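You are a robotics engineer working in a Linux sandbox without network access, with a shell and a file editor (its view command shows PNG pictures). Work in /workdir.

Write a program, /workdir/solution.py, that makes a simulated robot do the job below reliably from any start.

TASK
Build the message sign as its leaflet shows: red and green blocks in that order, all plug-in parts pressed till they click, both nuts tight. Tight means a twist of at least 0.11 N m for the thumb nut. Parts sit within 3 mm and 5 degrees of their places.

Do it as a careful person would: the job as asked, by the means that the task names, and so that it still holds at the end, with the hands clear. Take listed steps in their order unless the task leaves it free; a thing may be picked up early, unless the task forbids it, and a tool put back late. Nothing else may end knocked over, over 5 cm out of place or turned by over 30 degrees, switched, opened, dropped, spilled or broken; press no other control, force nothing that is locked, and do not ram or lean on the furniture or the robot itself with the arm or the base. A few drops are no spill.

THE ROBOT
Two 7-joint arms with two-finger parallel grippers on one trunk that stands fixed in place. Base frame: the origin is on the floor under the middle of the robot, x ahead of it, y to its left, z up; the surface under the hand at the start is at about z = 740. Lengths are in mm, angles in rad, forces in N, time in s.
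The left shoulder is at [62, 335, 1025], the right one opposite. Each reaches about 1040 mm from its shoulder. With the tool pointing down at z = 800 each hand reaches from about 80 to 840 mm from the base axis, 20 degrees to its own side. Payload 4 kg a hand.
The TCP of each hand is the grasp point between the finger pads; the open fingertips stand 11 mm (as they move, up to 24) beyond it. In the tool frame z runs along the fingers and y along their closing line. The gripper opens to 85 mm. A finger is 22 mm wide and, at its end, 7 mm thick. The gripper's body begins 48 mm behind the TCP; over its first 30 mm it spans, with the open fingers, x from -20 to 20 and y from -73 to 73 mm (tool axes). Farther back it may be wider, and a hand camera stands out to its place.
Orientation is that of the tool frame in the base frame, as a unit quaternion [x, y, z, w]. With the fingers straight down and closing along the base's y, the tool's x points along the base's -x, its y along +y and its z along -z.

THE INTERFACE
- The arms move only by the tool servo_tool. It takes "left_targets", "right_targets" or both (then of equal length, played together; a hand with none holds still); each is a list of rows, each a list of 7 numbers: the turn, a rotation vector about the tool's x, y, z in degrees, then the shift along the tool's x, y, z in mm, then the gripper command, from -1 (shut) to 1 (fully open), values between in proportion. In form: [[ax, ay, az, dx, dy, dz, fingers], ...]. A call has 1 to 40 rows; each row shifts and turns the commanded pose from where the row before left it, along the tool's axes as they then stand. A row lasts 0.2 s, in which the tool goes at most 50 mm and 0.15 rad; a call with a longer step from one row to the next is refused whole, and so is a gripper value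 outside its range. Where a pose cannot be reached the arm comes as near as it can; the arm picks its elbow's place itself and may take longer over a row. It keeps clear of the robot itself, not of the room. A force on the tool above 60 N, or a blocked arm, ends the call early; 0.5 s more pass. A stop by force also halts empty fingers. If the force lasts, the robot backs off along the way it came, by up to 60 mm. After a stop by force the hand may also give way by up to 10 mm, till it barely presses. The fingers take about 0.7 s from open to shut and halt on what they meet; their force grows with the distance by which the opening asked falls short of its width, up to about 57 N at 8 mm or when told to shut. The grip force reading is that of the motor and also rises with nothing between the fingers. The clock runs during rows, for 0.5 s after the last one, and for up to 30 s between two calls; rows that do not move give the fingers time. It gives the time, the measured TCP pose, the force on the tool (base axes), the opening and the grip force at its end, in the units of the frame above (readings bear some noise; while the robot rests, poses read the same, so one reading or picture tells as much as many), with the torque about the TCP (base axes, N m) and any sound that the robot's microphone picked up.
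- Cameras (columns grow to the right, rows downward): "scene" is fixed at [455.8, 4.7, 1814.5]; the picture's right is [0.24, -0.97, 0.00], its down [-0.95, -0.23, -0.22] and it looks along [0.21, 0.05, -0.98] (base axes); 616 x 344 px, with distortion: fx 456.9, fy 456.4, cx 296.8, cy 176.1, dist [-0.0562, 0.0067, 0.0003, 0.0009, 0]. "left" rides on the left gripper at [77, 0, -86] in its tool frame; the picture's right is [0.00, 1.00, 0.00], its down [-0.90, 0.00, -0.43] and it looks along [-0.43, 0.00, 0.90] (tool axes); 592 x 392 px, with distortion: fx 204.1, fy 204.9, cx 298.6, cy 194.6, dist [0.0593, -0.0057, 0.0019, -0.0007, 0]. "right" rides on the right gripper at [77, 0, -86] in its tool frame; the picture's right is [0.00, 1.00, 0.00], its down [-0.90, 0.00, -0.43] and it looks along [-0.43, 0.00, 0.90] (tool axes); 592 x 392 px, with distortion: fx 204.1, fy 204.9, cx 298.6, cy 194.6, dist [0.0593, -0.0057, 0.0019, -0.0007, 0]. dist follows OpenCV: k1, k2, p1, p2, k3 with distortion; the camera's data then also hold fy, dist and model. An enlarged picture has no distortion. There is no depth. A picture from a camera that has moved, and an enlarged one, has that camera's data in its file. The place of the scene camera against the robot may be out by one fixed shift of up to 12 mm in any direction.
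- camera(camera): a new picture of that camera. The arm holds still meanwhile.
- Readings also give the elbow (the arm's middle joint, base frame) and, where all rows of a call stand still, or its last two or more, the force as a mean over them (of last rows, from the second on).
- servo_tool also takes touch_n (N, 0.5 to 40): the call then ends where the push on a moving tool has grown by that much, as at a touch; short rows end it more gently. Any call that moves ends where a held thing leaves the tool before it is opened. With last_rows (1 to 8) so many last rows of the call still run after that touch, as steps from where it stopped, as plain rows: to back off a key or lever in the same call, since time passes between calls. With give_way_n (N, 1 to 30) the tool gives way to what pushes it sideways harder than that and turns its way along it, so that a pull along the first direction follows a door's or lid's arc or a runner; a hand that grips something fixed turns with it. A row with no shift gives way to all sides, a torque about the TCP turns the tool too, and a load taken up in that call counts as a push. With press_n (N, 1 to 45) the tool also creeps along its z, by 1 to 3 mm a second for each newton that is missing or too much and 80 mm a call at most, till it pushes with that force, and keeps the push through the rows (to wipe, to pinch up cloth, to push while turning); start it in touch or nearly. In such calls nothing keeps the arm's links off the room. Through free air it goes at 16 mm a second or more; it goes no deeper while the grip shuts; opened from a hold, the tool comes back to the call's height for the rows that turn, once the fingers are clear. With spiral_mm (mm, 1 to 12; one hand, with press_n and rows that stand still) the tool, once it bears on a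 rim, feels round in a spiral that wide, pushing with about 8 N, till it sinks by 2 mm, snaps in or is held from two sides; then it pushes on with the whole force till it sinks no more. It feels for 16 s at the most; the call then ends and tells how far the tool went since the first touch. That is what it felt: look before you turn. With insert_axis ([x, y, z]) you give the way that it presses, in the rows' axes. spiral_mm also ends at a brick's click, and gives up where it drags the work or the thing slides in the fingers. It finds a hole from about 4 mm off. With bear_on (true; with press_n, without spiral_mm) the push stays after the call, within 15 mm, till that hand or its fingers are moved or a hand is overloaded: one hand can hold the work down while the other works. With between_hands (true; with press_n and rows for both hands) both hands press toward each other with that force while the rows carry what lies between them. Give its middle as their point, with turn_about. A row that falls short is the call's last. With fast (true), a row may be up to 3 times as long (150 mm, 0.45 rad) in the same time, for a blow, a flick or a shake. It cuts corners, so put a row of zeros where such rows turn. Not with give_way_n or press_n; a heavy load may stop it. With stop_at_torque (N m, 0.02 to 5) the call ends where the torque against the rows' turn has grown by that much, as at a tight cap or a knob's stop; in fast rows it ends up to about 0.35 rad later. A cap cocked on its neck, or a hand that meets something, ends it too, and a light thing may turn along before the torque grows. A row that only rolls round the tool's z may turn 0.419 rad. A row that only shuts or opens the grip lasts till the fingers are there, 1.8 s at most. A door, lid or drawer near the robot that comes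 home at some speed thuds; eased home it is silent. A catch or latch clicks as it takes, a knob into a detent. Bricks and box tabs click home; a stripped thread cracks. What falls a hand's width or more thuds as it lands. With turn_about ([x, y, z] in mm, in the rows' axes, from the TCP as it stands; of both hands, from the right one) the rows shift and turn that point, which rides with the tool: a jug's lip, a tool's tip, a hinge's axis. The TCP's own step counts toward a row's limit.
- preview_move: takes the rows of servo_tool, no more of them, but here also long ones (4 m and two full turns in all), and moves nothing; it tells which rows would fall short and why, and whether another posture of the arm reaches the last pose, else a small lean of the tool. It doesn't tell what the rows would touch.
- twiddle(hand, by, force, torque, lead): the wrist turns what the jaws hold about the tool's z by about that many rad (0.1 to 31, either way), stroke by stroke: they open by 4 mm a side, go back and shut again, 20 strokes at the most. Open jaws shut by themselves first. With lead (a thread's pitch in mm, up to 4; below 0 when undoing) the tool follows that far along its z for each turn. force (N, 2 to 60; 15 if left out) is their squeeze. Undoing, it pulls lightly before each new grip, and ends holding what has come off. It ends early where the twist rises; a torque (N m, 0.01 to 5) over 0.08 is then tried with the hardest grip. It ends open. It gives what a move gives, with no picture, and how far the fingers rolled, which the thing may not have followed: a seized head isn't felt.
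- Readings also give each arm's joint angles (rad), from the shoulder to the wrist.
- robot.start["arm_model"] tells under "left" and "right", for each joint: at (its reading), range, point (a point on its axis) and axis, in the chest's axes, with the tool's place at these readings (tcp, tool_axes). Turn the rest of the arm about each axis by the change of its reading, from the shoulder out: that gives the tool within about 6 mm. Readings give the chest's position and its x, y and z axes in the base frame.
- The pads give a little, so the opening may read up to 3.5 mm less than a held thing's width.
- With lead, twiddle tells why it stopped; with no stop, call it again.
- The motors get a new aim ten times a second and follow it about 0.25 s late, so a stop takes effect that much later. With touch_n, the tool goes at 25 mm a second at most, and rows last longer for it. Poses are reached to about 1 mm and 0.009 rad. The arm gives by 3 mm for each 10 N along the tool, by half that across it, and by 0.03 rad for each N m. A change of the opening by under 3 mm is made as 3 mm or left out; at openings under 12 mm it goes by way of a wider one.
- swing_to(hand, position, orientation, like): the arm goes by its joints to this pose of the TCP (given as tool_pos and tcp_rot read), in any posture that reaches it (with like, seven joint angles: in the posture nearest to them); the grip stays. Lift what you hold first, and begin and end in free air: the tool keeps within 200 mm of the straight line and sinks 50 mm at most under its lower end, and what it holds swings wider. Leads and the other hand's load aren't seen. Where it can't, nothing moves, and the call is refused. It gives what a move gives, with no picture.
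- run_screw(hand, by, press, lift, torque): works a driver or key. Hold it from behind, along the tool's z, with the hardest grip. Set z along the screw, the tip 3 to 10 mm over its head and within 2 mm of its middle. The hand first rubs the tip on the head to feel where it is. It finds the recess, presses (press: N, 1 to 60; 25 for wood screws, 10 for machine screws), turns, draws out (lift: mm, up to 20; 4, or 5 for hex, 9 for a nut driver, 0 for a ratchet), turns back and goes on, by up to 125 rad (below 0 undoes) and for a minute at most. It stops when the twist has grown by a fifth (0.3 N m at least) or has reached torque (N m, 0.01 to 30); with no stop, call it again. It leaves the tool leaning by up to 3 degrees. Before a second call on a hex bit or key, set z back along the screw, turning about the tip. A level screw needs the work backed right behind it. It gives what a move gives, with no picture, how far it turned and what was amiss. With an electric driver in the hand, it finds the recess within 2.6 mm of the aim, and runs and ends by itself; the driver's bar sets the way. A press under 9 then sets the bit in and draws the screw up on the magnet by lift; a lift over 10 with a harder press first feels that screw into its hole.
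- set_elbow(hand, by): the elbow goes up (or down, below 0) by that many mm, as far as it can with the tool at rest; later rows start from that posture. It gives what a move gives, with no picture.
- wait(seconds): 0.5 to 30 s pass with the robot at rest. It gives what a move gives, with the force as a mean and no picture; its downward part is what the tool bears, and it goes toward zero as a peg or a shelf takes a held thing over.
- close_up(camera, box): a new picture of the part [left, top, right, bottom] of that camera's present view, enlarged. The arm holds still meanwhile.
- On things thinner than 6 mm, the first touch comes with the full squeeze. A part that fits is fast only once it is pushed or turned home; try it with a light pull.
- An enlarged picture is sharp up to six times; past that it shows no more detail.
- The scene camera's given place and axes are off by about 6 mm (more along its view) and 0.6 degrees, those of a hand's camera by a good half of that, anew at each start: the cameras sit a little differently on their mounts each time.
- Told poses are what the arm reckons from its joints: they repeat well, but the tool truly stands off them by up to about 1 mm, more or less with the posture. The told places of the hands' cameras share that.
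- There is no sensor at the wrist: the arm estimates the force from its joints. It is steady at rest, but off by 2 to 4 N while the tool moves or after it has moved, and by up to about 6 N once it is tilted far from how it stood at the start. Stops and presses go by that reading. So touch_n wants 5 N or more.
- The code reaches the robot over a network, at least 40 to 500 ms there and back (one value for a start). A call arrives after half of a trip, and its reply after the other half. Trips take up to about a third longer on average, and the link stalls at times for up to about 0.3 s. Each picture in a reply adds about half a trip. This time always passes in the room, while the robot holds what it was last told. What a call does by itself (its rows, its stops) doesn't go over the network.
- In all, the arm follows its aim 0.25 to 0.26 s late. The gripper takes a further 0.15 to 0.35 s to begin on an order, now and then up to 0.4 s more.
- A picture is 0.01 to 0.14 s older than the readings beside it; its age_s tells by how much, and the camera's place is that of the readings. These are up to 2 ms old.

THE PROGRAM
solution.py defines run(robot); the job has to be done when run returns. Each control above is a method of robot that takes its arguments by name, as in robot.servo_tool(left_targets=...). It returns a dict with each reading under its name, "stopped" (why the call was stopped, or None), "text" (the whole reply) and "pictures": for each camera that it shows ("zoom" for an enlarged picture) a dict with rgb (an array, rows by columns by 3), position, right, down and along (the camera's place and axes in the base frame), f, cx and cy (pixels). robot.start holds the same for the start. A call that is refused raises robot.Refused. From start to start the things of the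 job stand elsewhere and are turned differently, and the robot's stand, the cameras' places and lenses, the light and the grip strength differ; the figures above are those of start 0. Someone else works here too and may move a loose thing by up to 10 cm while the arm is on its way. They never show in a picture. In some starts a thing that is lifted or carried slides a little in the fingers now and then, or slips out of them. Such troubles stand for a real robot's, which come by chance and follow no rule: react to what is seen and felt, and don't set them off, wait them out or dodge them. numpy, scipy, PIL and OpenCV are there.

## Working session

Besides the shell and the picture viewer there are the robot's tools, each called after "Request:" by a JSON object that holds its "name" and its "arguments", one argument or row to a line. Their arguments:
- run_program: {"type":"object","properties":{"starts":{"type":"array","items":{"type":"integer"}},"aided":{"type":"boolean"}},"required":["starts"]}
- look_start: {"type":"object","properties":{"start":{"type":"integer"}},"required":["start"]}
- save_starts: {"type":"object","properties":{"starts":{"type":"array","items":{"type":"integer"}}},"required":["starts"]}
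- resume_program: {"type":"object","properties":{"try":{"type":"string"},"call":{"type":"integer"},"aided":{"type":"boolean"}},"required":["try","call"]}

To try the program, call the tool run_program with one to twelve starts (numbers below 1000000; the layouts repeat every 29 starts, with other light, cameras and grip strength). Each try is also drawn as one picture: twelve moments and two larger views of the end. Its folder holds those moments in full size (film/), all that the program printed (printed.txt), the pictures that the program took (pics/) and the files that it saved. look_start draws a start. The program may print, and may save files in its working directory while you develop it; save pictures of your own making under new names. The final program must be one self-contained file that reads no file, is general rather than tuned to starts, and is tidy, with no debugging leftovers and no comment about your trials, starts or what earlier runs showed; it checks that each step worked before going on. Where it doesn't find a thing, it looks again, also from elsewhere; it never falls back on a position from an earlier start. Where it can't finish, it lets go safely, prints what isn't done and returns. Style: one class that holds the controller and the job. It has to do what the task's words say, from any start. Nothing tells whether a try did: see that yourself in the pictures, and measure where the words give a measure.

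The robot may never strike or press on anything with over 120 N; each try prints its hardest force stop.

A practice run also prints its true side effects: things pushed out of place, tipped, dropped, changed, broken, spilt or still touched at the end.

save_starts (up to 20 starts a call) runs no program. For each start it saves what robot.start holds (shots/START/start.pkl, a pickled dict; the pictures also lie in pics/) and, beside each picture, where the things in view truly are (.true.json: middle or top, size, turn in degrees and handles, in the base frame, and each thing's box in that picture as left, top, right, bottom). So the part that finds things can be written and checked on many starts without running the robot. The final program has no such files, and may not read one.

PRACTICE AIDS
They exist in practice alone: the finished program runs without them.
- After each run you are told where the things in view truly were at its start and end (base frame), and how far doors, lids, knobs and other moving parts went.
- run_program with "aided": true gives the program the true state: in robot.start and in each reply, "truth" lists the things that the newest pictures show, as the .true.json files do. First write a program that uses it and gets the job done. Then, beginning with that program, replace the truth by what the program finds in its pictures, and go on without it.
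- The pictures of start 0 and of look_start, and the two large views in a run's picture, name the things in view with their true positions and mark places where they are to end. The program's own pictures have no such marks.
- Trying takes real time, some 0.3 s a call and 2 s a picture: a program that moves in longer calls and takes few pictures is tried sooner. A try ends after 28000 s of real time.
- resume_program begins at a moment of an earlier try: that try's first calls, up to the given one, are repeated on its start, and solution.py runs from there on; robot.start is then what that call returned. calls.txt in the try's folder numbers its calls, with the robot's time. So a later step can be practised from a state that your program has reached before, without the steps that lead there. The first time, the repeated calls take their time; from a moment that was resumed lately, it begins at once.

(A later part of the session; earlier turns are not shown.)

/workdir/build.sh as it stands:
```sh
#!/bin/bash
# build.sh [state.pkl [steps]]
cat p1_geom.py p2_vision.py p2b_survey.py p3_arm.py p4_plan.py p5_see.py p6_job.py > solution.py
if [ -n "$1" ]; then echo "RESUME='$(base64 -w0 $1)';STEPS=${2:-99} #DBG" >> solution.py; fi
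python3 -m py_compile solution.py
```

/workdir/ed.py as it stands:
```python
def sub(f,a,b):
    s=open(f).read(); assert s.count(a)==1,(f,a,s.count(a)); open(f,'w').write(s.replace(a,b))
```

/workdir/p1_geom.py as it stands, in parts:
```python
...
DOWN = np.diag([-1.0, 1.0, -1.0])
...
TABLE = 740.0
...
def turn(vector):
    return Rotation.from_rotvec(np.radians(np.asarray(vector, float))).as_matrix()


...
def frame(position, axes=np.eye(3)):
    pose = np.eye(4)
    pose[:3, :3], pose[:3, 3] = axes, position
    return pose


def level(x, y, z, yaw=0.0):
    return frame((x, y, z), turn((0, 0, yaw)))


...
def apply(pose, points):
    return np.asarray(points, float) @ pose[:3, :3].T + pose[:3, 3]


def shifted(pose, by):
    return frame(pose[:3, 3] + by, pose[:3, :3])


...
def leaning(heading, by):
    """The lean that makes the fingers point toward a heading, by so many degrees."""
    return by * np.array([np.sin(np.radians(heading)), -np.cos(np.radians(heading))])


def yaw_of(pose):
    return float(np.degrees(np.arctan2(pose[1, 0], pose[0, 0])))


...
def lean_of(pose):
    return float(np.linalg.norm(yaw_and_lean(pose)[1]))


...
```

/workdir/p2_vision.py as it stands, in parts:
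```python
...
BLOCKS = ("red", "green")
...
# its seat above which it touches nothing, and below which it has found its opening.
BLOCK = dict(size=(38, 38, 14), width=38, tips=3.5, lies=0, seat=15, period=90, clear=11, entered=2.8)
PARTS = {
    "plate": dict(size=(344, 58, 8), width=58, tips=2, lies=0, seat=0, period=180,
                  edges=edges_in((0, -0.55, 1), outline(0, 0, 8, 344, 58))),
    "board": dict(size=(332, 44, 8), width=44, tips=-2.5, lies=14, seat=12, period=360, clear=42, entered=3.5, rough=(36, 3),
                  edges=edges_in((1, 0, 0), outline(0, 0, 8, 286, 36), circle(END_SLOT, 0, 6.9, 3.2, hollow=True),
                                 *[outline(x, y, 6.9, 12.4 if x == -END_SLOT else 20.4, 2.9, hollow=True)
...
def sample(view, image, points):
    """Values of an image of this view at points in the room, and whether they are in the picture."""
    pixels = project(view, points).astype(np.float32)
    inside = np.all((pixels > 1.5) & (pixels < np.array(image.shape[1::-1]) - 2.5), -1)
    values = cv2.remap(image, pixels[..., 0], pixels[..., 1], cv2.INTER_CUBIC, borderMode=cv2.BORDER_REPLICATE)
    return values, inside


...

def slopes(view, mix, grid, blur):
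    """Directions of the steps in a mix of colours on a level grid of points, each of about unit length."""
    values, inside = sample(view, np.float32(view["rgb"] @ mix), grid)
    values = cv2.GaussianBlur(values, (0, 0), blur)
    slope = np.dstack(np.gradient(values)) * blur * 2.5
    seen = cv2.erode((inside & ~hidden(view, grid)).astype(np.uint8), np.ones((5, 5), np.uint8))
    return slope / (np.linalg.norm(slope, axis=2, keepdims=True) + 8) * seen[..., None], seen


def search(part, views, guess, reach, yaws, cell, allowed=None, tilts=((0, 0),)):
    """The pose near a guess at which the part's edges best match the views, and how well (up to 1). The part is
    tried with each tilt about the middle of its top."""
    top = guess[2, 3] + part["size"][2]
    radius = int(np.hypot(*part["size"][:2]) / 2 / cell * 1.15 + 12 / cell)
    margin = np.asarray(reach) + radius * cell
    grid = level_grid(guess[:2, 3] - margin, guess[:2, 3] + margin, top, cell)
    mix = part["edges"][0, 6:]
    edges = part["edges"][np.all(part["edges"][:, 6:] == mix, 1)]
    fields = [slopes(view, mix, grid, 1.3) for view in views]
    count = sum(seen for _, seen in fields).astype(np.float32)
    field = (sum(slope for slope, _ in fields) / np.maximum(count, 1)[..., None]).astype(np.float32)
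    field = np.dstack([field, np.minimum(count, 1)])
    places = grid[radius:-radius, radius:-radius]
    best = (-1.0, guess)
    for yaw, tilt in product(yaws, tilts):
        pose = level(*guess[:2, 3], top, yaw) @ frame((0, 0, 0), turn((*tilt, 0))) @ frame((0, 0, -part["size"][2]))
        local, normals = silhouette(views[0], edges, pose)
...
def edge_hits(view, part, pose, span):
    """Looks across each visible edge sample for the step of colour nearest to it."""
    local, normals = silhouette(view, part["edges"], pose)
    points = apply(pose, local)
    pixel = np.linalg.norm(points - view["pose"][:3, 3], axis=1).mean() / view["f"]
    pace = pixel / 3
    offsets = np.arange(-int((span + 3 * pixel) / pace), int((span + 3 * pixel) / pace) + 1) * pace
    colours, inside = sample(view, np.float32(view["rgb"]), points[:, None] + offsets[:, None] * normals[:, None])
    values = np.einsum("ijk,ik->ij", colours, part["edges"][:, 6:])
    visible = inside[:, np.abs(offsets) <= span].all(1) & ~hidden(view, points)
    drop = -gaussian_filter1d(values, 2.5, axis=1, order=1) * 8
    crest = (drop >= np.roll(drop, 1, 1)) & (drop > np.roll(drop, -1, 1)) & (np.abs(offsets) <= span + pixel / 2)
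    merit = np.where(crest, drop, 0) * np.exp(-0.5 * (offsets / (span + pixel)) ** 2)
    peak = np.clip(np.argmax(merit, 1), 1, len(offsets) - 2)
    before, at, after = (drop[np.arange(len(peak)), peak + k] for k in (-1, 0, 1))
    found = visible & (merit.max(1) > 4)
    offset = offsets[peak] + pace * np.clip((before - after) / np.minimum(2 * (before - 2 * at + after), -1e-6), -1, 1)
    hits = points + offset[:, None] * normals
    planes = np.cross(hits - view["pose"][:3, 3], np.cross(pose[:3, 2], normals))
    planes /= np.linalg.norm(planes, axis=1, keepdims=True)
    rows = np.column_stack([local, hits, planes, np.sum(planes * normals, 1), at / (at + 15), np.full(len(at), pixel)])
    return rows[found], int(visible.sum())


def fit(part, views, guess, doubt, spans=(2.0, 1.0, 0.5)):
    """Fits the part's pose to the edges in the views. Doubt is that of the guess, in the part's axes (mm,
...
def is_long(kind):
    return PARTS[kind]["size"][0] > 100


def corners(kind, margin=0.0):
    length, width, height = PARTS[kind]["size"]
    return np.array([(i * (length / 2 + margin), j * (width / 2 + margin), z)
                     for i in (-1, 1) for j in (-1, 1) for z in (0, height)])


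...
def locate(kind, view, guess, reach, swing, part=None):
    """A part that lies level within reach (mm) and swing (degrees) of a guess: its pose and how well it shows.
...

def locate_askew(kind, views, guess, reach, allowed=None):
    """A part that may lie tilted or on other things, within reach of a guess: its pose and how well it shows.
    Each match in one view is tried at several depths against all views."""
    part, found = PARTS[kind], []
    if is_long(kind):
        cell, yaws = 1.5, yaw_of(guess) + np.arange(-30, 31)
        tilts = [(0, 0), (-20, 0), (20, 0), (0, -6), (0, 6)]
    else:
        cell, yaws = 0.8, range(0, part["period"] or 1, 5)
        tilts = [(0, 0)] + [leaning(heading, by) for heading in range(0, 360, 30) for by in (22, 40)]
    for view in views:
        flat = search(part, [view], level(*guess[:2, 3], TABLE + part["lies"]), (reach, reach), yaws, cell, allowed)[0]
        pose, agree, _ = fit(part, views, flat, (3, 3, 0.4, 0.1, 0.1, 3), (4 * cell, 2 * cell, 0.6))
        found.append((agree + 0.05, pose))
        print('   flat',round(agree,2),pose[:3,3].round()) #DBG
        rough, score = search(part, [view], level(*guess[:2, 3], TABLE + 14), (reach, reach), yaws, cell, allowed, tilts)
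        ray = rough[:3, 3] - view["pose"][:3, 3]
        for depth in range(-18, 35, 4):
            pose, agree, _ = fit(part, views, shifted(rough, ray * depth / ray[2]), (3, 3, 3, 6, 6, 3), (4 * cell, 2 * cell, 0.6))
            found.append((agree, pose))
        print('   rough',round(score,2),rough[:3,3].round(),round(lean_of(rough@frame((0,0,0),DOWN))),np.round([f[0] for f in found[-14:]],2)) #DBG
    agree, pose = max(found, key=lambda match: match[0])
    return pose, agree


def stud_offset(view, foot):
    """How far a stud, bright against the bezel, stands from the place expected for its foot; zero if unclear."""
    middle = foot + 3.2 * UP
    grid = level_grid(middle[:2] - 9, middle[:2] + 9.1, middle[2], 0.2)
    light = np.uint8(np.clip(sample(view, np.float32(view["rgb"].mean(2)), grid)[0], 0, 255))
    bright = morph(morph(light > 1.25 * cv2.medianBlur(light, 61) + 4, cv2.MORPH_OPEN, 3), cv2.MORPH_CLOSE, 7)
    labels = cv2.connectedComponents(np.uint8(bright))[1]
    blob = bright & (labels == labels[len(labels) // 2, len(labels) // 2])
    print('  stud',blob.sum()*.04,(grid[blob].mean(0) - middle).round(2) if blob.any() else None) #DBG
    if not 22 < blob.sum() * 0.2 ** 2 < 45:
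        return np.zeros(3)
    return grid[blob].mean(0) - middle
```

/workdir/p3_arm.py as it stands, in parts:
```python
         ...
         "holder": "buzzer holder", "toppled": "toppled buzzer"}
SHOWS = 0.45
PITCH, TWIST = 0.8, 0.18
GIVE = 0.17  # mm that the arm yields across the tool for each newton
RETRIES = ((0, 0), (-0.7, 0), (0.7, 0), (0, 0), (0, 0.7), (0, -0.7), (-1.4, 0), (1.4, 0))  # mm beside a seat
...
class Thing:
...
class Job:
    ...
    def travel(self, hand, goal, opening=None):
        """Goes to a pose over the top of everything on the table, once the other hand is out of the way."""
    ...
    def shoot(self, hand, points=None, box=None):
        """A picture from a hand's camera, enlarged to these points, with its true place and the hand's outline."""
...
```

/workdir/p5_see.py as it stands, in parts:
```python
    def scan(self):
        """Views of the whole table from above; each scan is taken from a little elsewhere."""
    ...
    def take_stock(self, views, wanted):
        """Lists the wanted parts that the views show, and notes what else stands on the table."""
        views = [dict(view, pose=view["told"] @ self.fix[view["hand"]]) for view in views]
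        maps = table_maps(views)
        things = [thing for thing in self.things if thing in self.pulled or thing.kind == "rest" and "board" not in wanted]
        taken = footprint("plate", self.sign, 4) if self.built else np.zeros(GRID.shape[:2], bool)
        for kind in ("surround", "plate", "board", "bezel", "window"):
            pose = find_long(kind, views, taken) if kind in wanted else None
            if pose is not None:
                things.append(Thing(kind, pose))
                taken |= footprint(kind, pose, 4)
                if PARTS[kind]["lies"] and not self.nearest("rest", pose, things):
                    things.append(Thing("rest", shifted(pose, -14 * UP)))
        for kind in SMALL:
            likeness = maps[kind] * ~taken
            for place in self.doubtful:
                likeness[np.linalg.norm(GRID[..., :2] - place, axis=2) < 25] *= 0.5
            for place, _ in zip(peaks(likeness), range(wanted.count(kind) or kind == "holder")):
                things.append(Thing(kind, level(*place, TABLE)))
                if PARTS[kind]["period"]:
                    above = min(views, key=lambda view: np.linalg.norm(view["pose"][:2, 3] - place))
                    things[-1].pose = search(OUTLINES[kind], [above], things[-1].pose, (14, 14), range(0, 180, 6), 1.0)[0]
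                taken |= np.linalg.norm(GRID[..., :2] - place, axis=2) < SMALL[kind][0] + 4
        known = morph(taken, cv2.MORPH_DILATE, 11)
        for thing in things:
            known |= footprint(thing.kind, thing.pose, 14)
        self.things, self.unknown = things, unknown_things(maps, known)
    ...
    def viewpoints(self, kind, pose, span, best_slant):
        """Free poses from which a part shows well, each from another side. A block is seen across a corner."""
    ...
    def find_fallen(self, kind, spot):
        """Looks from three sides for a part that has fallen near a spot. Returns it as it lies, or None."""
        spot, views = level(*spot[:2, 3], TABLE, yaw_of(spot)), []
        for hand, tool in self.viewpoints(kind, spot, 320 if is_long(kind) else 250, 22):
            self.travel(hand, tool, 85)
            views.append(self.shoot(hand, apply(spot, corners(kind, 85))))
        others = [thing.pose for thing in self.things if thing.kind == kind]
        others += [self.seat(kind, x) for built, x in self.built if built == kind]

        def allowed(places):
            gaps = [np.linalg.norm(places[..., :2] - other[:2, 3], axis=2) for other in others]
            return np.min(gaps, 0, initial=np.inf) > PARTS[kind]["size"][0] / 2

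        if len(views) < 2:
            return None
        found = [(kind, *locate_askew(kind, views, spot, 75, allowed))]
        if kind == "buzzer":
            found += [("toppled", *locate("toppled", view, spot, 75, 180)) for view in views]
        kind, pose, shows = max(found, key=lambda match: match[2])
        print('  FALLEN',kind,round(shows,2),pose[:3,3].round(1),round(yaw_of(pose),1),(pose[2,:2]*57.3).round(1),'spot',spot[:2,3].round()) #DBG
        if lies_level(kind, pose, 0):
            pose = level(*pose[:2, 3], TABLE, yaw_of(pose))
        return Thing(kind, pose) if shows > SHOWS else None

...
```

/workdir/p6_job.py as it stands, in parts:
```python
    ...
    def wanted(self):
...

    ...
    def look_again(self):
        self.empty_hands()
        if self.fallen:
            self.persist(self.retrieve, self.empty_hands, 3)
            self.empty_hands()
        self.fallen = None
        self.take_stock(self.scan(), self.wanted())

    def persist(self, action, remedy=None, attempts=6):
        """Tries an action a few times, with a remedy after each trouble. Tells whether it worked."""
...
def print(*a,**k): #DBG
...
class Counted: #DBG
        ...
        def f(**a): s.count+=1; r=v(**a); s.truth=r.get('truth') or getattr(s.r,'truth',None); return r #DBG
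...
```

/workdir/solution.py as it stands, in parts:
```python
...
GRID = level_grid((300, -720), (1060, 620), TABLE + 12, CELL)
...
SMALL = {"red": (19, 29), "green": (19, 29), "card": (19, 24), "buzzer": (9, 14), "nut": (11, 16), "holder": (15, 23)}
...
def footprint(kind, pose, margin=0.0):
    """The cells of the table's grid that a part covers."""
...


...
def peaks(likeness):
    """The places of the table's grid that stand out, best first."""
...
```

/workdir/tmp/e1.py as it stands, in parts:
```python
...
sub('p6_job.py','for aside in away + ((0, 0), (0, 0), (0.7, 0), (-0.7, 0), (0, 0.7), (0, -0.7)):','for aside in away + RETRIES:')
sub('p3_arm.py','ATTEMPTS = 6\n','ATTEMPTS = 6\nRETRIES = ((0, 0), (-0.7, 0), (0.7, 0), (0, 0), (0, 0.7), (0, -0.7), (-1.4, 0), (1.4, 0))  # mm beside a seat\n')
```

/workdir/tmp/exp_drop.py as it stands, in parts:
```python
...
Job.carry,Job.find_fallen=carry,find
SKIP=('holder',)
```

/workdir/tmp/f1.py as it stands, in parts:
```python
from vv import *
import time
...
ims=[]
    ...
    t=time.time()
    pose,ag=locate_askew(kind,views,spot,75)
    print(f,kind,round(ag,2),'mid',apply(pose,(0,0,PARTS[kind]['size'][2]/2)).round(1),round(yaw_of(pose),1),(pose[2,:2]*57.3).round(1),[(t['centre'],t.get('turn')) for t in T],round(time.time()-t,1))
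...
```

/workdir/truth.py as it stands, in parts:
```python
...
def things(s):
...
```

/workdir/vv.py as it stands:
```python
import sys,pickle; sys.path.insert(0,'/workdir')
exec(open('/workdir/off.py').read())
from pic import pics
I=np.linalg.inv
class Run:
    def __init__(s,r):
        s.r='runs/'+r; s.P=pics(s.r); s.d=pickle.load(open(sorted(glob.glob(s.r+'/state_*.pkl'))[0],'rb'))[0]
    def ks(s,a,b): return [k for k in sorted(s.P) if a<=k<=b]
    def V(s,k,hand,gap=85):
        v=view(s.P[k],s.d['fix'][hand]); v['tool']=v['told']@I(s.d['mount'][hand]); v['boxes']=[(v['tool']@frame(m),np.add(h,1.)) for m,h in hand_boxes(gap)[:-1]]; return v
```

View /workdir/tmp/m.png

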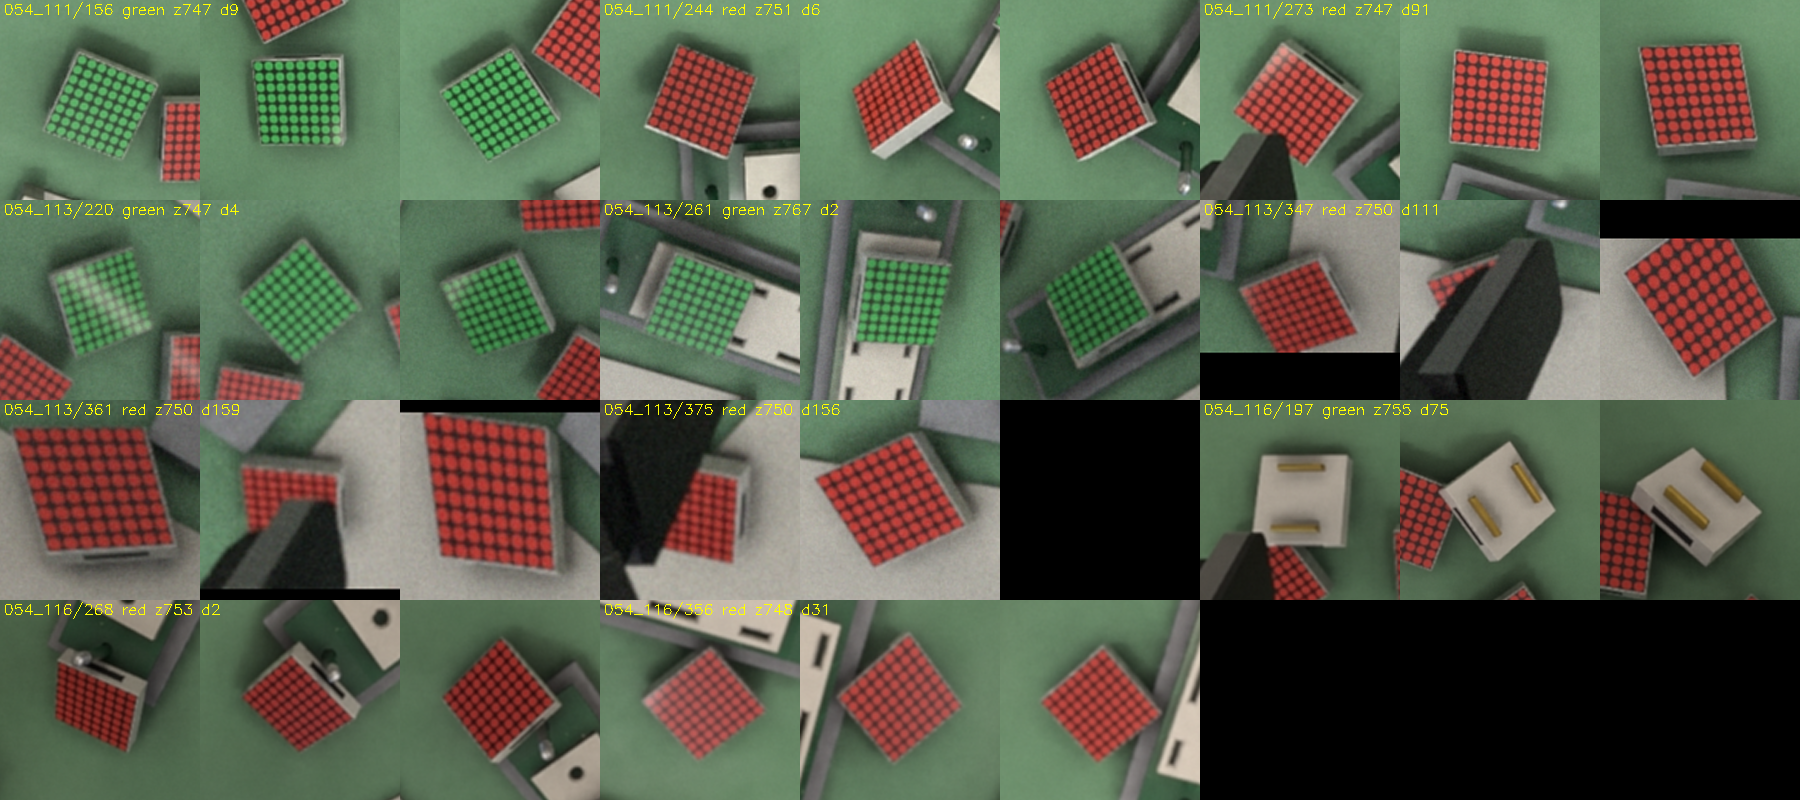

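```bash
cd /workdir; sed -n '/INJECT/,$p' runs/054_start113/log.txt | grep -v -E "rough|flat|^stock|press|label|SHORT" | cut -c1-170 | sed -n '63,80p'; echo ...;  sed -n '/INJECT/,$p' runs/054_start116/log.txt | grep -v -E "rough|flat|^stock|press|label|SHORT" | cut -c1-170 | sed -n '63,90p'; echo; sed -n '/INJECT/,$p' runs/054_start113/log.txt | grep -A3 -B3 -m1 "SHORT" | cut -c1-200; sed -n '/INJECT red/,$p' runs/054_start111/log.txt | head -9 | cut -c1-200
```

```text
  taken 0.17 [ 0.57  0.23 -0.  ] [0.01 0.01 0.56]
  held 1.0 [ 0.23 -0.02 -2.33] [ 0.01  0.99 -0.28] [1.0, 1.0, 0.76, 0.49]
  sign 1.0 [655.48  91.9  739.92] 84.13 [0.18 0.21 0.27]
lower green left [0.16 0.14 0.38] True False 
== step red 58 t 629 call 330
  locate red 0.75 1.0 [692.8 320.9 740.1] 1.04
  locate red 0.83 1.0 [692.5 320.9 739.8] -88.96
pick red left 9.4 0 [-0.2 -0.5 -0.4] None
  taken 1.0 [ 0.9  -0.09 -0.09] [0.56 0.17 0.09]
INJECT red 4
Trouble: the red block slipped.
  FALLEN red 0.85 [663.6 190.3 754.9] 84.0 [-0.1  0.1] spot [664. 170.]
  TRUTH [([614.0, 269.0, 750.0], [38.0, 38.0, 14.0]), ([750.0, 249.0, 747.0], [38.0, 38.0, 14.0])] found mid [663.6 190.3 761.9]
pick red left 3.6 0 [0.3 0.3 0.2] None
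  taken 0.16 [ 0.03 -0.03  0.01] [0.05 0.02 0.35]
Trouble: the red block slipped.
  FALLEN red 0.8 [586.5 116.9 753.3] 67.3 [-4.8 -1.7] spot [582. 114.]
  TRUTH [([614.0, 270.0, 750.0], [38.0, 38.0, 14.0]), ([750.0, 249.0, 747.0], [38.0, 38.0, 14.0])] found mid [586.6 117.5 760.2]
...
  locate red 0.85 1.0 [540.5  59.  739.9] -89.75
pick red left 9.6 0 [-0.4 -0.3 -0.6] None
  taken 1.0 [-0.64  0.34 -0.08] [-0.12  0.2  -0.  ]
  held 1.0 [-0.07  0.02  0.  ] [-0.05  0.13  0.01] [1.0, 0.32, 0.6, 0.26]
  sign 1.0 [633.16 -12.56 739.92] 96.04 [0.16 0.11 0.26]
   settle [ 0.33 -0.53  0.42] [ 0.09 -0.05 -0.03]
lower red left [ 0.03 -0.13  4.42] True False 
lower red left [-2.17  3.27  1.42] True False stopped in row 3 (left hand): it sank and bears again, or is held from two sides; the commanded pose is now the measured one
== step red 19 t 675 call 338
  locate red 0.73 1.0 [ 571.3 -224.6  740.1] 31.84
  locate red 0.85 1.0 [ 571.4 -224.6  739.8] -148.18
pick red right 9.9 0 [-0.3  0.5 -0.2] None
  taken 1.0 [-0.91  0.07 -0.09] [0.   0.05 0.02]
INJECT red 5
Trouble: the red block slipped.
  FALLEN red 0.98 [ 595.7 -137.6  740.6] 62.9 [ 0. -0.] spot [ 605. -107.]
  TRUTH [([595.0, -137.0, 748.0], [38.0, 38.0, 14.0]), ([625.0, 47.0, 762.0], [38.0, 38.0, 14.0])] found mid [ 595.7 -137.6  747. ]
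== step red 19 t 756 call 379
  locate red 0.76 1.0 [676.8 380.4 739.9] 52.78
  locate red 0.86 1.0 [676.6 380.4 739.8] -37.21
pick red left 9.7 0 [-0.   0.3 -0.7] None
  taken 1.0 [-0.37  0.33 -0.2 ] [-0.06 -0.06  0.02]
  held 1.0 [-0.12  0.06 -0.08] [-0.    0.09 -0.  ] [1.0, 0.28, 0.62, 0.25]
  sign 0.99 [631.47 -11.21 739.99] 96.18 [0.16 0.07 0.23]
lower red left [-0.35 -0.3   4.03] True False 
lower red left [-0.55  0.9   1.33] True False stopped in row 3 (left hand): it sank and bears again, or is held from two sides; the commanded pose is now the measured one
== step green -19 t 812 call 405
Trouble: no green block is in sight.

  locate green 0.82 1.0 [746.8 312.5 739.5] -125.02
pick green left 4.5 0 [-0.5 -0.  -0.5] None
  taken 1.0 [ 1.04 -0.13 -0.14] [-0.21  0.07 -0.27]
SHORT left stopped in row 1 (left hand): the held thing left the tool; the commanded pose is now the measured one [ 0.08 -0.33 -0.97] 0.14541135547199344 105 [-0.096, 1.042, -0.695, 1.093, 0.635, 1.20
Trouble: the green block slipped.
   flat 0.65 [741. 257. 740.]
   rough 0.55 [666. 208. 754.] 0 [0.26 0.33 0.4  0.33 0.65 0.98 0.98 0.71 0.72 0.43 0.43 0.3  0.29 0.22]
INJECT red 6
Trouble: the red block slipped.
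   flat 0.43 [667. 193. 740.]
   rough 0.53 [670. 189. 755.] 22 [0.48 0.54 0.58 0.56 0.51 0.42 0.35 0.28 0.24 0.21 0.18 0.16 0.14 0.11]
   flat 0.28 [626. 132. 740.]
   rough 0.46 [624. 129. 754.] 0 [0.26 0.37 0.37 0.47 0.87 0.86 0.4  0.33 0.33 0.28 0.23 0.23 0.2  0.16]
   flat 0.43 [667. 193. 740.]
   rough 0.49 [624. 125. 754.] 0 [0.3  0.36 0.37 0.37 0.89 0.89 0.37 0.37 0.35 0.35 0.27 0.26 0.25 0.2 ]
  FALLEN red 0.89 [624.3 125.2 754.2] 3.1 [-0.1 -0.1] spot [667. 188.]
```

```bash
cd /workdir; python3 - <<'E'
from ed import sub
sub('p2_vision.py','''def slopes(view, mix, grid, blur):
    """Directions of the steps in a mix of colours on a level grid of points, each of about unit length."""
    values, inside = sample(view, np.float32(view["rgb"] @ mix), grid)
''','''def slopes(view, mix, floor, grid, blur):
    """Directions of the steps in a mix of colours on a level grid of points, each of about unit length."""
    values, inside = sample(view, np.float32(np.maximum(view["rgb"] @ mix, floor)), grid)
''')
sub('p2_vision.py','slopes(view, mix, grid, 1.3)','slopes(view, mix, part.get("floor", -np.inf), grid, 1.3)')
sub('p2_vision.py','values = np.einsum("ijk,ik->ij", colours, part["edges"][:, 6:])','values = np.maximum(np.einsum("ijk,ik->ij", colours, part["edges"][:, 6:]), part.get("floor", -np.inf))')
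sub('p2_vision.py','period=90, clear=11, entered=2.8)','period=90, clear=11, entered=2.8, floor=0)')
s=open('p2_vision.py').read()
a=s.index('def locate_askew'); b=s.index('def stud_offset')
s=s[:a].rstrip('\n')+'''


def locate_askew(kind, views, guess, reach, allowed=None):
    """A part that may lie tilted or on other things, within reach of a guess: its pose and how well it shows.
    Each match in one view is tried at several depths against all views, and the best is then nudged every way."""
    part, found = PARTS[kind], []
    if is_long(kind):
        cell, yaws = 1.5, yaw_of(guess) + np.arange(-30, 31)
        tilts = [(0, 0), (-20, 0), (20, 0), (0, -6), (0, 6)]
    else:
        cell, yaws = 0.8, range(0, part["period"] or 1, 5)
        tilts = [(0, 0)] + [leaning(heading, by) for heading in range(0, 360, 30) for by in (22, 40)]

    def try_at(pose, height=3.0, tilt=6.0, bonus=0.0):
        pose, agree, _ = fit(part, views, pose, (3, 3, height, tilt, tilt, 3), (3 * cell, 2 * cell, 0.6))
        found.append((agree + bonus, pose))

    for view in views:
        flat, raised = (level(*guess[:2, 3], TABLE + height) for height in (part["lies"], 14))
        try_at(search(part, [view], flat, (reach, reach), yaws, cell, allowed)[0], 0.4, 0.1, 0.05)
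        rough = search(part, [view], raised, (reach, reach), yaws, cell, allowed, tilts)[0]
        ray = rough[:3, 3] - view["pose"][:3, 3]
        for depth in range(-18, 35, 4):
            try_at(shifted(rough, ray * depth / ray[2]))
        print('   rough',rough[:3,3].round(),round(lean_of(rough@frame((0,0,0),DOWN))),np.round([f[0] for f in found[-15:]],2)) #DBG
    for _ in range(3):
        agree, pose = max(found, key=lambda match: match[0])
        for way in np.vstack([np.eye(3), -np.eye(3)]) if agree < 0.95 else ():
            try_at(pose @ frame(4.7 * way))
            try_at(pose @ frame((0, 0, part["size"][2]), turn(12 * way)) @ frame((0, 0, -part["size"][2])))
        print('   nudge',round(agree,2)) #DBG
    return max(found, key=lambda match: match[0])[::-1]


'''+s[b:]
open('p2_vision.py','w').write(s)
sub('tmp/f1.py',"pose,ag=locate_askew(kind,views,spot,75)","""def allowed(places): return np.min([np.linalg.norm(places[...,:2]-o[:2,3],axis=2) for o in others],0,initial=np.inf)>0.7*PARTS[kind]['size'][0]
    pose,ag=locate_askew(kind,views,spot,110,allowed)""")
E
./px tmp/f1.py runs/054_start111/fall_{156,244,273}.pkl runs/054_start113/fall_{220,261,347}.pkl runs/054_start116/fall_{197,268,356}.pkl | cut -c1-170
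```

```text
   rough [607. 330. 754.] 0 [1.01 0.96 0.96 0.46 0.75 0.69 0.48 0.4  0.32 0.25 0.19 0.12 0.1  0.1  0.08]
   rough [608. 331. 757.] 40 [1.01 0.42 0.44 0.46 0.44 0.39 0.33 0.28 0.25 0.21 0.18 0.15 0.17 0.12 0.1 ]
   rough [599. 326. 757.] 40 [1.01 0.44 0.5  0.5  0.47 0.42 0.37 0.33 0.3  0.22 0.21 0.18 0.15 0.1  0.1 ]
   nudge 1.01
   nudge 1.01
   nudge 1.01
runs/054_start111/fall_156.pkl green 1.01 mid [603.4 326.8 746.7] 2.3 [0. 0.] [([604.0, 327.0, 747.0], None), ([544.0, -363.0, 747.0], None)] 15.1
   rough [670. 189. 755.] 22 [0.46 0.5  0.56 0.57 0.55 0.49 0.4  0.32 0.27 0.23 0.2  0.17 0.14 0.12 0.08]
   rough [658. 191. 755.] 22 [0.37 0.34 0.91 0.91 0.68 0.66 0.49 0.43 0.41 0.41 0.31 0.32 0.23 0.23 0.12]
   rough [663. 188. 755.] 22 [0.47 0.64 0.9  0.91 0.69 0.66 0.5  0.48 0.31 0.32 0.23 0.23 0.19 0.11 0.09]
   nudge 0.91
   nudge 0.91
   nudge 0.91
runs/054_start111/fall_244.pkl red 0.91 mid [665.2 194.1 750.6] 67.1 [-3.6 23.9] [([666.0, 194.0, 751.0], None), ([609.0, 277.0, 747.0], None)] 24.1
   rough [676. 194. 757.] 40 [1.05 0.35 0.35 0.36 0.29 0.21 0.2  0.21 0.18 0.13 0.11 0.12 0.09 0.09 0.08]
   rough [682. 196. 754.] 0 [1.05 1.   1.   0.6  0.67 0.54 0.4  0.35 0.27 0.25 0.18 0.11 0.15 0.1  0.08]
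   rough [681. 188. 757.] 40 [1.05 0.36 0.39 0.28 0.34 0.34 0.23 0.24 0.2  0.17 0.17 0.15 0.17 0.17 0.16]
   nudge 1.05
   nudge 1.05
   nudge 1.05
runs/054_start111/fall_273.pkl red 1.05 mid [681.4 195.6 746.3] 16.3 [ 0. -0.] [([682.0, 195.0, 747.0], None), ([609.0, 277.0, 747.0], None)] 19.8
   rough [746. 319. 754.] 0 [1.04 0.99 0.99 0.54 0.54 0.33 0.26 0.27 0.25 0.27 0.27 0.21 0.15 0.14 0.14]
   rough [742. 310. 757.] 40 [1.04 0.49 0.54 0.51 0.44 0.35 0.31 0.26 0.24 0.24 0.21 0.19 0.18 0.17 0.13]
   rough [748. 305. 754.] 0 [1.04 0.99 0.99 0.54 0.54 0.33 0.34 0.28 0.29 0.24 0.22 0.18 0.13 0.14 0.12]
   nudge 1.04
   nudge 1.04
   nudge 1.04
runs/054_start113/fall_220.pkl green 1.04 mid [747.1 312.6 747.1] 55.0 [-0.  0.] [([747.0, 312.0, 747.0], None), ([771.0, -378.0, 747.0], None)] 14.1
   rough [666. 207. 754.] 0 [0.28 0.25 0.31 0.4  0.41 0.65 0.98 0.98 0.71 0.72 0.42 0.43 0.3  0.23 0.18]
   rough [669. 206. 754.] 0 [0.27 0.3  0.37 0.44 0.5  0.68 0.98 0.98 0.75 0.74 0.45 0.45 0.32 0.33 0.28]
   rough [670. 210. 754.] 0 [0.29 0.27 0.3  0.41 0.39 0.64 0.98 0.98 0.66 0.69 0.42 0.42 0.3  0.31 0.24]
   nudge 0.98
   nudge 0.98
   nudge 0.98
runs/054_start113/fall_261.pkl green 0.98 mid [668.1 208.7 766.6] 84.4 [-0.2  0.1] [([669.0, 208.0, 767.0], None), ([771.0, -378.0, 747.0], None)] 14.5
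   rough [621. 268. 757.] 40 [0.7  0.45 0.46 0.44 0.43 0.4  0.42 0.24 0.29 0.22 0.22 0.22 0.16 0.15 0.13]
   rough [773. 261. 755.] 22 [0.33 0.09 0.09 0.08 0.06 0.05 0.05 0.05 0.05 0.04 0.05 0.05 0.06 0.03 0.04]
   rough [614. 269. 754.] 0 [0.7  0.47 0.87 0.87 0.87 0.53 0.54 0.51 0.43 0.38 0.37 0.39 0.31 0.14 0.16]
   nudge 0.87
   nudge 0.87
   nudge 0.87
runs/054_start113/fall_347.pkl red 0.87 mid [614.4 269.4 750.9] 31.1 [-1.2 -0.2] [([614.0, 269.0, 750.0], None), ([750.0, 249.0, 747.0], None)] 24.9
   rough [623. 142. 757.] 40 [0.13 0.05 0.05 0.05 0.05 0.05 0.06 0.05 0.04 0.05 0.04 0.05 0.05 0.04 0.04]
   rough [618. 157. 757.] 40 [0.12 0.04 0.05 0.04 0.05 0.05 0.05 0.05 0.06 0.06 0.06 0.05 0.05 0.04 0.04]
   rough [609. 154. 757.] 40 [0.13 0.04 0.06 0.05 0.06 0.06 0.05 0.05 0.06 0.05 0.05 0.06 0.05 0.04 0.04]
   nudge 0.13
   nudge 0.13
   nudge 0.13
runs/054_start116/fall_197.pkl green 0.13 mid [621.9 134.8 747. ] 5.3 [-0. -0.] [([656.0, 251.0, 755.0], None), ([603.0, -322.0, 747.0], None)] 15.1
   rough [606. 155. 757.] 40 [0.28 0.3  0.33 0.83 0.35 0.34 0.35 0.36 0.27 0.28 0.25 0.23 0.17 0.16 0.15]
   rough [611. 157. 757.] 40 [0.38 0.43 0.49 0.94 0.42 0.52 0.52 0.38 0.42 0.42 0.28 0.24 0.23 0.19 0.19]
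   rough [610. 161. 757.] 40 [0.39 0.51 0.47 1.   0.81 0.54 0.36 0.42 0.26 0.27 0.22 0.18 0.17 0.16 0.09]
   nudge 1.0
   nudge 1.0
   nudge 1.0
runs/054_start116/fall_268.pkl red 1.0 mid [607.5 163.9 752.7] 12.7 [  0.1 -29.9] [([607.0, 165.0, 753.0], None), ([630.0, 285.0, 747.0], None)] 21.0
   rough [ 591. -135.  757.] 40 [0.99 0.43 0.48 0.45 0.45 0.42 0.36 0.33 0.27 0.29 0.26 0.24 0.22 0.19 0.12]
   rough [ 593. -132.  757.] 40 [0.98 0.44 0.46 0.49 0.46 0.43 0.4  0.34 0.33 0.29 0.26 0.24 0.21 0.18 0.15]
   rough [ 600. -133.  755.] 22 [0.99 0.98 1.   1.   0.68 0.54 0.34 0.26 0.26 0.25 0.21 0.18 0.15 0.15 0.1 ]
   nudge 1.0
   nudge 1.0
   nudge 1.0
runs/054_start116/fall_356.pkl red 1.0 mid [ 596.4 -137.5  748.6] 63.3 [ 2.6 -4.5] [([595.0, -137.0, 748.0], None), ([625.0, 47.0, 762.0], None)] 21.4
```

```bash
cd /workdir; python3 - <<'E'
from ed import sub
s=open('p2_vision.py').read()
a=s.index('def locate_askew'); b=s.index('def stud_offset')
s=s[:a]+'''def locate_askew(kind, views, guess, reach, allowed=None):
    """A part that may lie tilted or on other things, within reach of a guess: its pose and how well it shows.
    Each match in one view is tried at several depths against all views. A tie goes to the usual way of lying."""
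    part, found = PARTS[kind], []
    if is_long(kind):
        cell, yaws = 1.5, yaw_of(guess) + np.arange(-40, 41)
        layers = [(12, [(0, 0), (-20, 0), (20, 0), (0, -6), (0, 6)]), (30, [(0, 0)])]
    else:
        cell, yaws = 0.8, range(0, part["period"] or 1, 5)
        layers = [(5, [leaning(heading, by) for heading in range(0, 360, 30) for by in (20, 38)]), (18, [(0, 0)])]
    spans = (3 * cell, 2 * cell, 0.6)

    def match(view, height, tilts):
        return search(part, [view], level(*guess[:2, 3], TABLE + height), (reach, reach), yaws, cell, allowed, tilts)[0]

    for view in views:
        pose, agree, _ = fit(part, views, match(view, part["lies"], [(0, 0)]), (3, 3, 0.4, 0.1, 0.1, 3), spans)
        found.append((pose, agree + 0.05))
        for rough in (match(view, *layer) for layer in layers):
            ray = rough[:3, 3] - view["pose"][:3, 3]
            found += [fit(part, views, shifted(rough, ray * depth / ray[2]), (3, 3, 3, 6, 6, 3), spans)[:2]
                      for depth in range(-12, 13, 4)]
        print('   rough',np.round([f[1] for f in found[-15:]],2)) #DBG
    return max(found, key=lambda fitted: fitted[1])


'''+s[b:]
open('p2_vision.py','w').write(s)
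sub('p5_see.py','''        spot, views = level(*spot[:2, 3], TABLE, yaw_of(spot)), []
        for hand, tool in self.viewpoints(kind, spot, 320 if is_long(kind) else 250, 22):
            self.travel(hand, tool, 85)
            views.append(self.shoot(hand, apply(spot, corners(kind, 85))))
''','''        spot, views = level(*spot[:2, 3], TABLE, yaw_of(spot)), []
        for hand, tool in self.viewpoints(kind, spot, 320 if is_long(kind) else 270, 22):
            self.travel(hand, tool, 85)
            views.append(self.shoot(hand, apply(spot, corners(kind, STRAY))))
''')
sub('p5_see.py','> PARTS[kind]["size"][0] / 2\n','> 0.7 * PARTS[kind]["size"][0]\n')
sub('p5_see.py','locate_askew(kind, views, spot, 75, allowed)','locate_askew(kind, views, spot, STRAY, allowed)')
sub('p5_see.py','locate("toppled", view, spot, 75, 180)','locate("toppled", view, spot, STRAY, 180)')
sub('p5_see.py','return Thing(kind, pose) if shows > SHOWS else None','return Thing(kind, pose) if shows > (0.75 if kind in BLOCKS else 0.55) else None')
sub('p3_arm.py','SHOWS = 0.45\n','SHOWS = 0.45\nSTRAY = 115  # mm that a part may come to lie from where its fall was noticed\n')
sub('tmp/f1.py',"spot,110,","spot,115,")
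E
./px tmp/f1.py runs/054_start111/fall_*.pkl runs/054_start113/fall_{??,1??,220,261,347}.pkl runs/054_start116/fall_*.pkl runs/052*/fall*.pkl | grep -v rough | cut -c1-170
```

```text
runs/054_start111/fall_156.pkl green 1.01 mid [603.4 326.8 746.7] 2.3 [0. 0.] [([604.0, 327.0, 747.0], None), ([544.0, -363.0, 747.0], None)] 19.9
runs/054_start111/fall_244.pkl red 0.91 mid [665.2 194.2 750.6] 67.0 [-3.1 24. ] [([666.0, 194.0, 751.0], None), ([609.0, 277.0, 747.0], None)] 20.2
runs/054_start111/fall_273.pkl red 1.05 mid [681.4 195.6 746.3] 16.3 [ 0. -0.] [([682.0, 195.0, 747.0], None), ([609.0, 277.0, 747.0], None)] 20.0
runs/054_start111/fall_75.pkl board 0.72 mid [529.7 188.5 762.2] 91.9 [-1.6  2.9] [([530.0, 188.0, 763.0], None)] 29.5
runs/054_start113/fall_79.pkl plate 0.84 mid [685.2  60.2 743.5] 86.7 [0. 0.] [([686.0, 60.0, 764.0], None)] 27.6
runs/054_start113/fall_135.pkl board 0.85 mid [576.6 128.7 761.2] 85.0 [-4.7 -2.3] [([577.0, 129.0, 762.0], None)] 27.8
runs/054_start113/fall_220.pkl green 1.04 mid [747.1 312.6 747.1] 55.0 [-0.  0.] [([747.0, 312.0, 747.0], None), ([771.0, -378.0, 747.0], None)] 14.2
runs/054_start113/fall_261.pkl green 0.98 mid [668.1 208.7 766.6] 84.4 [-0.2  0.1] [([669.0, 208.0, 767.0], None), ([771.0, -378.0, 747.0], None)] 16.2
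runs/054_start113/fall_347.pkl red 0.88 mid [614.4 269.4 751. ] 31.0 [-0.7 -0.4] [([614.0, 269.0, 750.0], None), ([750.0, 249.0, 747.0], None)] 22.2
runs/054_start116/fall_116.pkl board 0.96 mid [550.8  45.5 752.4] 89.8 [ 0.2 21.1] [([551.0, 46.0, 752.0], None)] 33.2
runs/054_start116/fall_197.pkl green 0.13 mid [621.9 134.9 747. ] 5.3 [-0. -0.] [([656.0, 251.0, 755.0], None), ([603.0, -322.0, 747.0], None)] 16.8
runs/054_start116/fall_268.pkl red 1.0 mid [607.5 163.9 752.7] 12.7 [  0.1 -29.9] [([607.0, 165.0, 753.0], None), ([630.0, 285.0, 747.0], None)] 25.8
runs/054_start116/fall_356.pkl red 1.0 mid [ 596.3 -137.5  748.7] 63.2 [ 2.4 -3.8] [([595.0, -137.0, 748.0], None), ([625.0, 47.0, 762.0], None)] 21.2
runs/054_start116/fall_79.pkl plate 0.98 mid [633.2 -12.2 743.6] 96.1 [0. 0.] [([633.0, -12.0, 764.0], None)] 33.5
runs/052_start111/fall_75.pkl board 0.68 mid [540.7 120.4 759.9] -87.3 [ 4.6 -1.7] [([542.0, 120.0, 761.0], None)] 32.0
runs/052_start113/fall_128.pkl board 0.87 mid [579.4 112.4 762.5] -98.1 [5.1 1. ] [([580.0, 112.0, 763.0], None)] 30.9
runs/052_start113/fall_187.pkl board 0.93 mid [571.9  93.8 764.2] 73.2 [-4.8 -1.6] [([572.0, 93.0, 765.0], None)] 30.5
runs/052_start113/fall_243.pkl board 0.88 mid [548.4  99.7 752.6] 49.0 [3.7 3.7] [([549.0, 99.0, 753.0], None)] 31.9
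runs/052_start113/fall_73.pkl plate 1.01 mid [680.9  69.7 743.5] 90.7 [0. 0.] [([682.0, 69.0, 764.0], None)] 29.1
```

```bash
cd /workdir; python3 - <<'E'
from ed import sub
sub('p5_see.py','''        things = [thing for thing in self.things if thing in self.pulled or thing.kind == "rest" and "board" not in wanted]
        taken = footprint("plate", self.sign, 4) if self.built else np.zeros(GRID.shape[:2], bool)
''','''        things = [thing for thing in self.things if thing.kind == "rest" and (thing in self.pulled or "board" not in wanted)]
        taken = footprint("plate", self.sign, 4) if self.built else np.zeros(GRID.shape[:2], bool)
        if self.fallen in self.things and self.fallen.kind in SMALL:
            things.append(self.fallen)
            taken |= footprint(self.fallen.kind, self.fallen.pose, 8)
''')
sub('p5_see.py','''            for place, _ in zip(peaks(likeness), range(wanted.count(kind) or kind == "holder")):
''','''            count = (wanted.count(kind) or kind == "holder") - sum(thing.kind == kind for thing in things)
            for place, _ in zip(peaks(likeness), range(count)):
''')
sub('p6_job.py','''        self.fallen = None
        self.take_stock(self.scan(), self.wanted())
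''','''        self.take_stock(self.scan(), self.wanted())
        self.fallen = None
''')
sub('tmp/exp_drop.py',"SKIP=('holder',)","SKIP=('holder','plate','board','red','green')")
E
./build.sh; cat tmp/exp_drop.py >> solution.py
```

```text
(no output)
```

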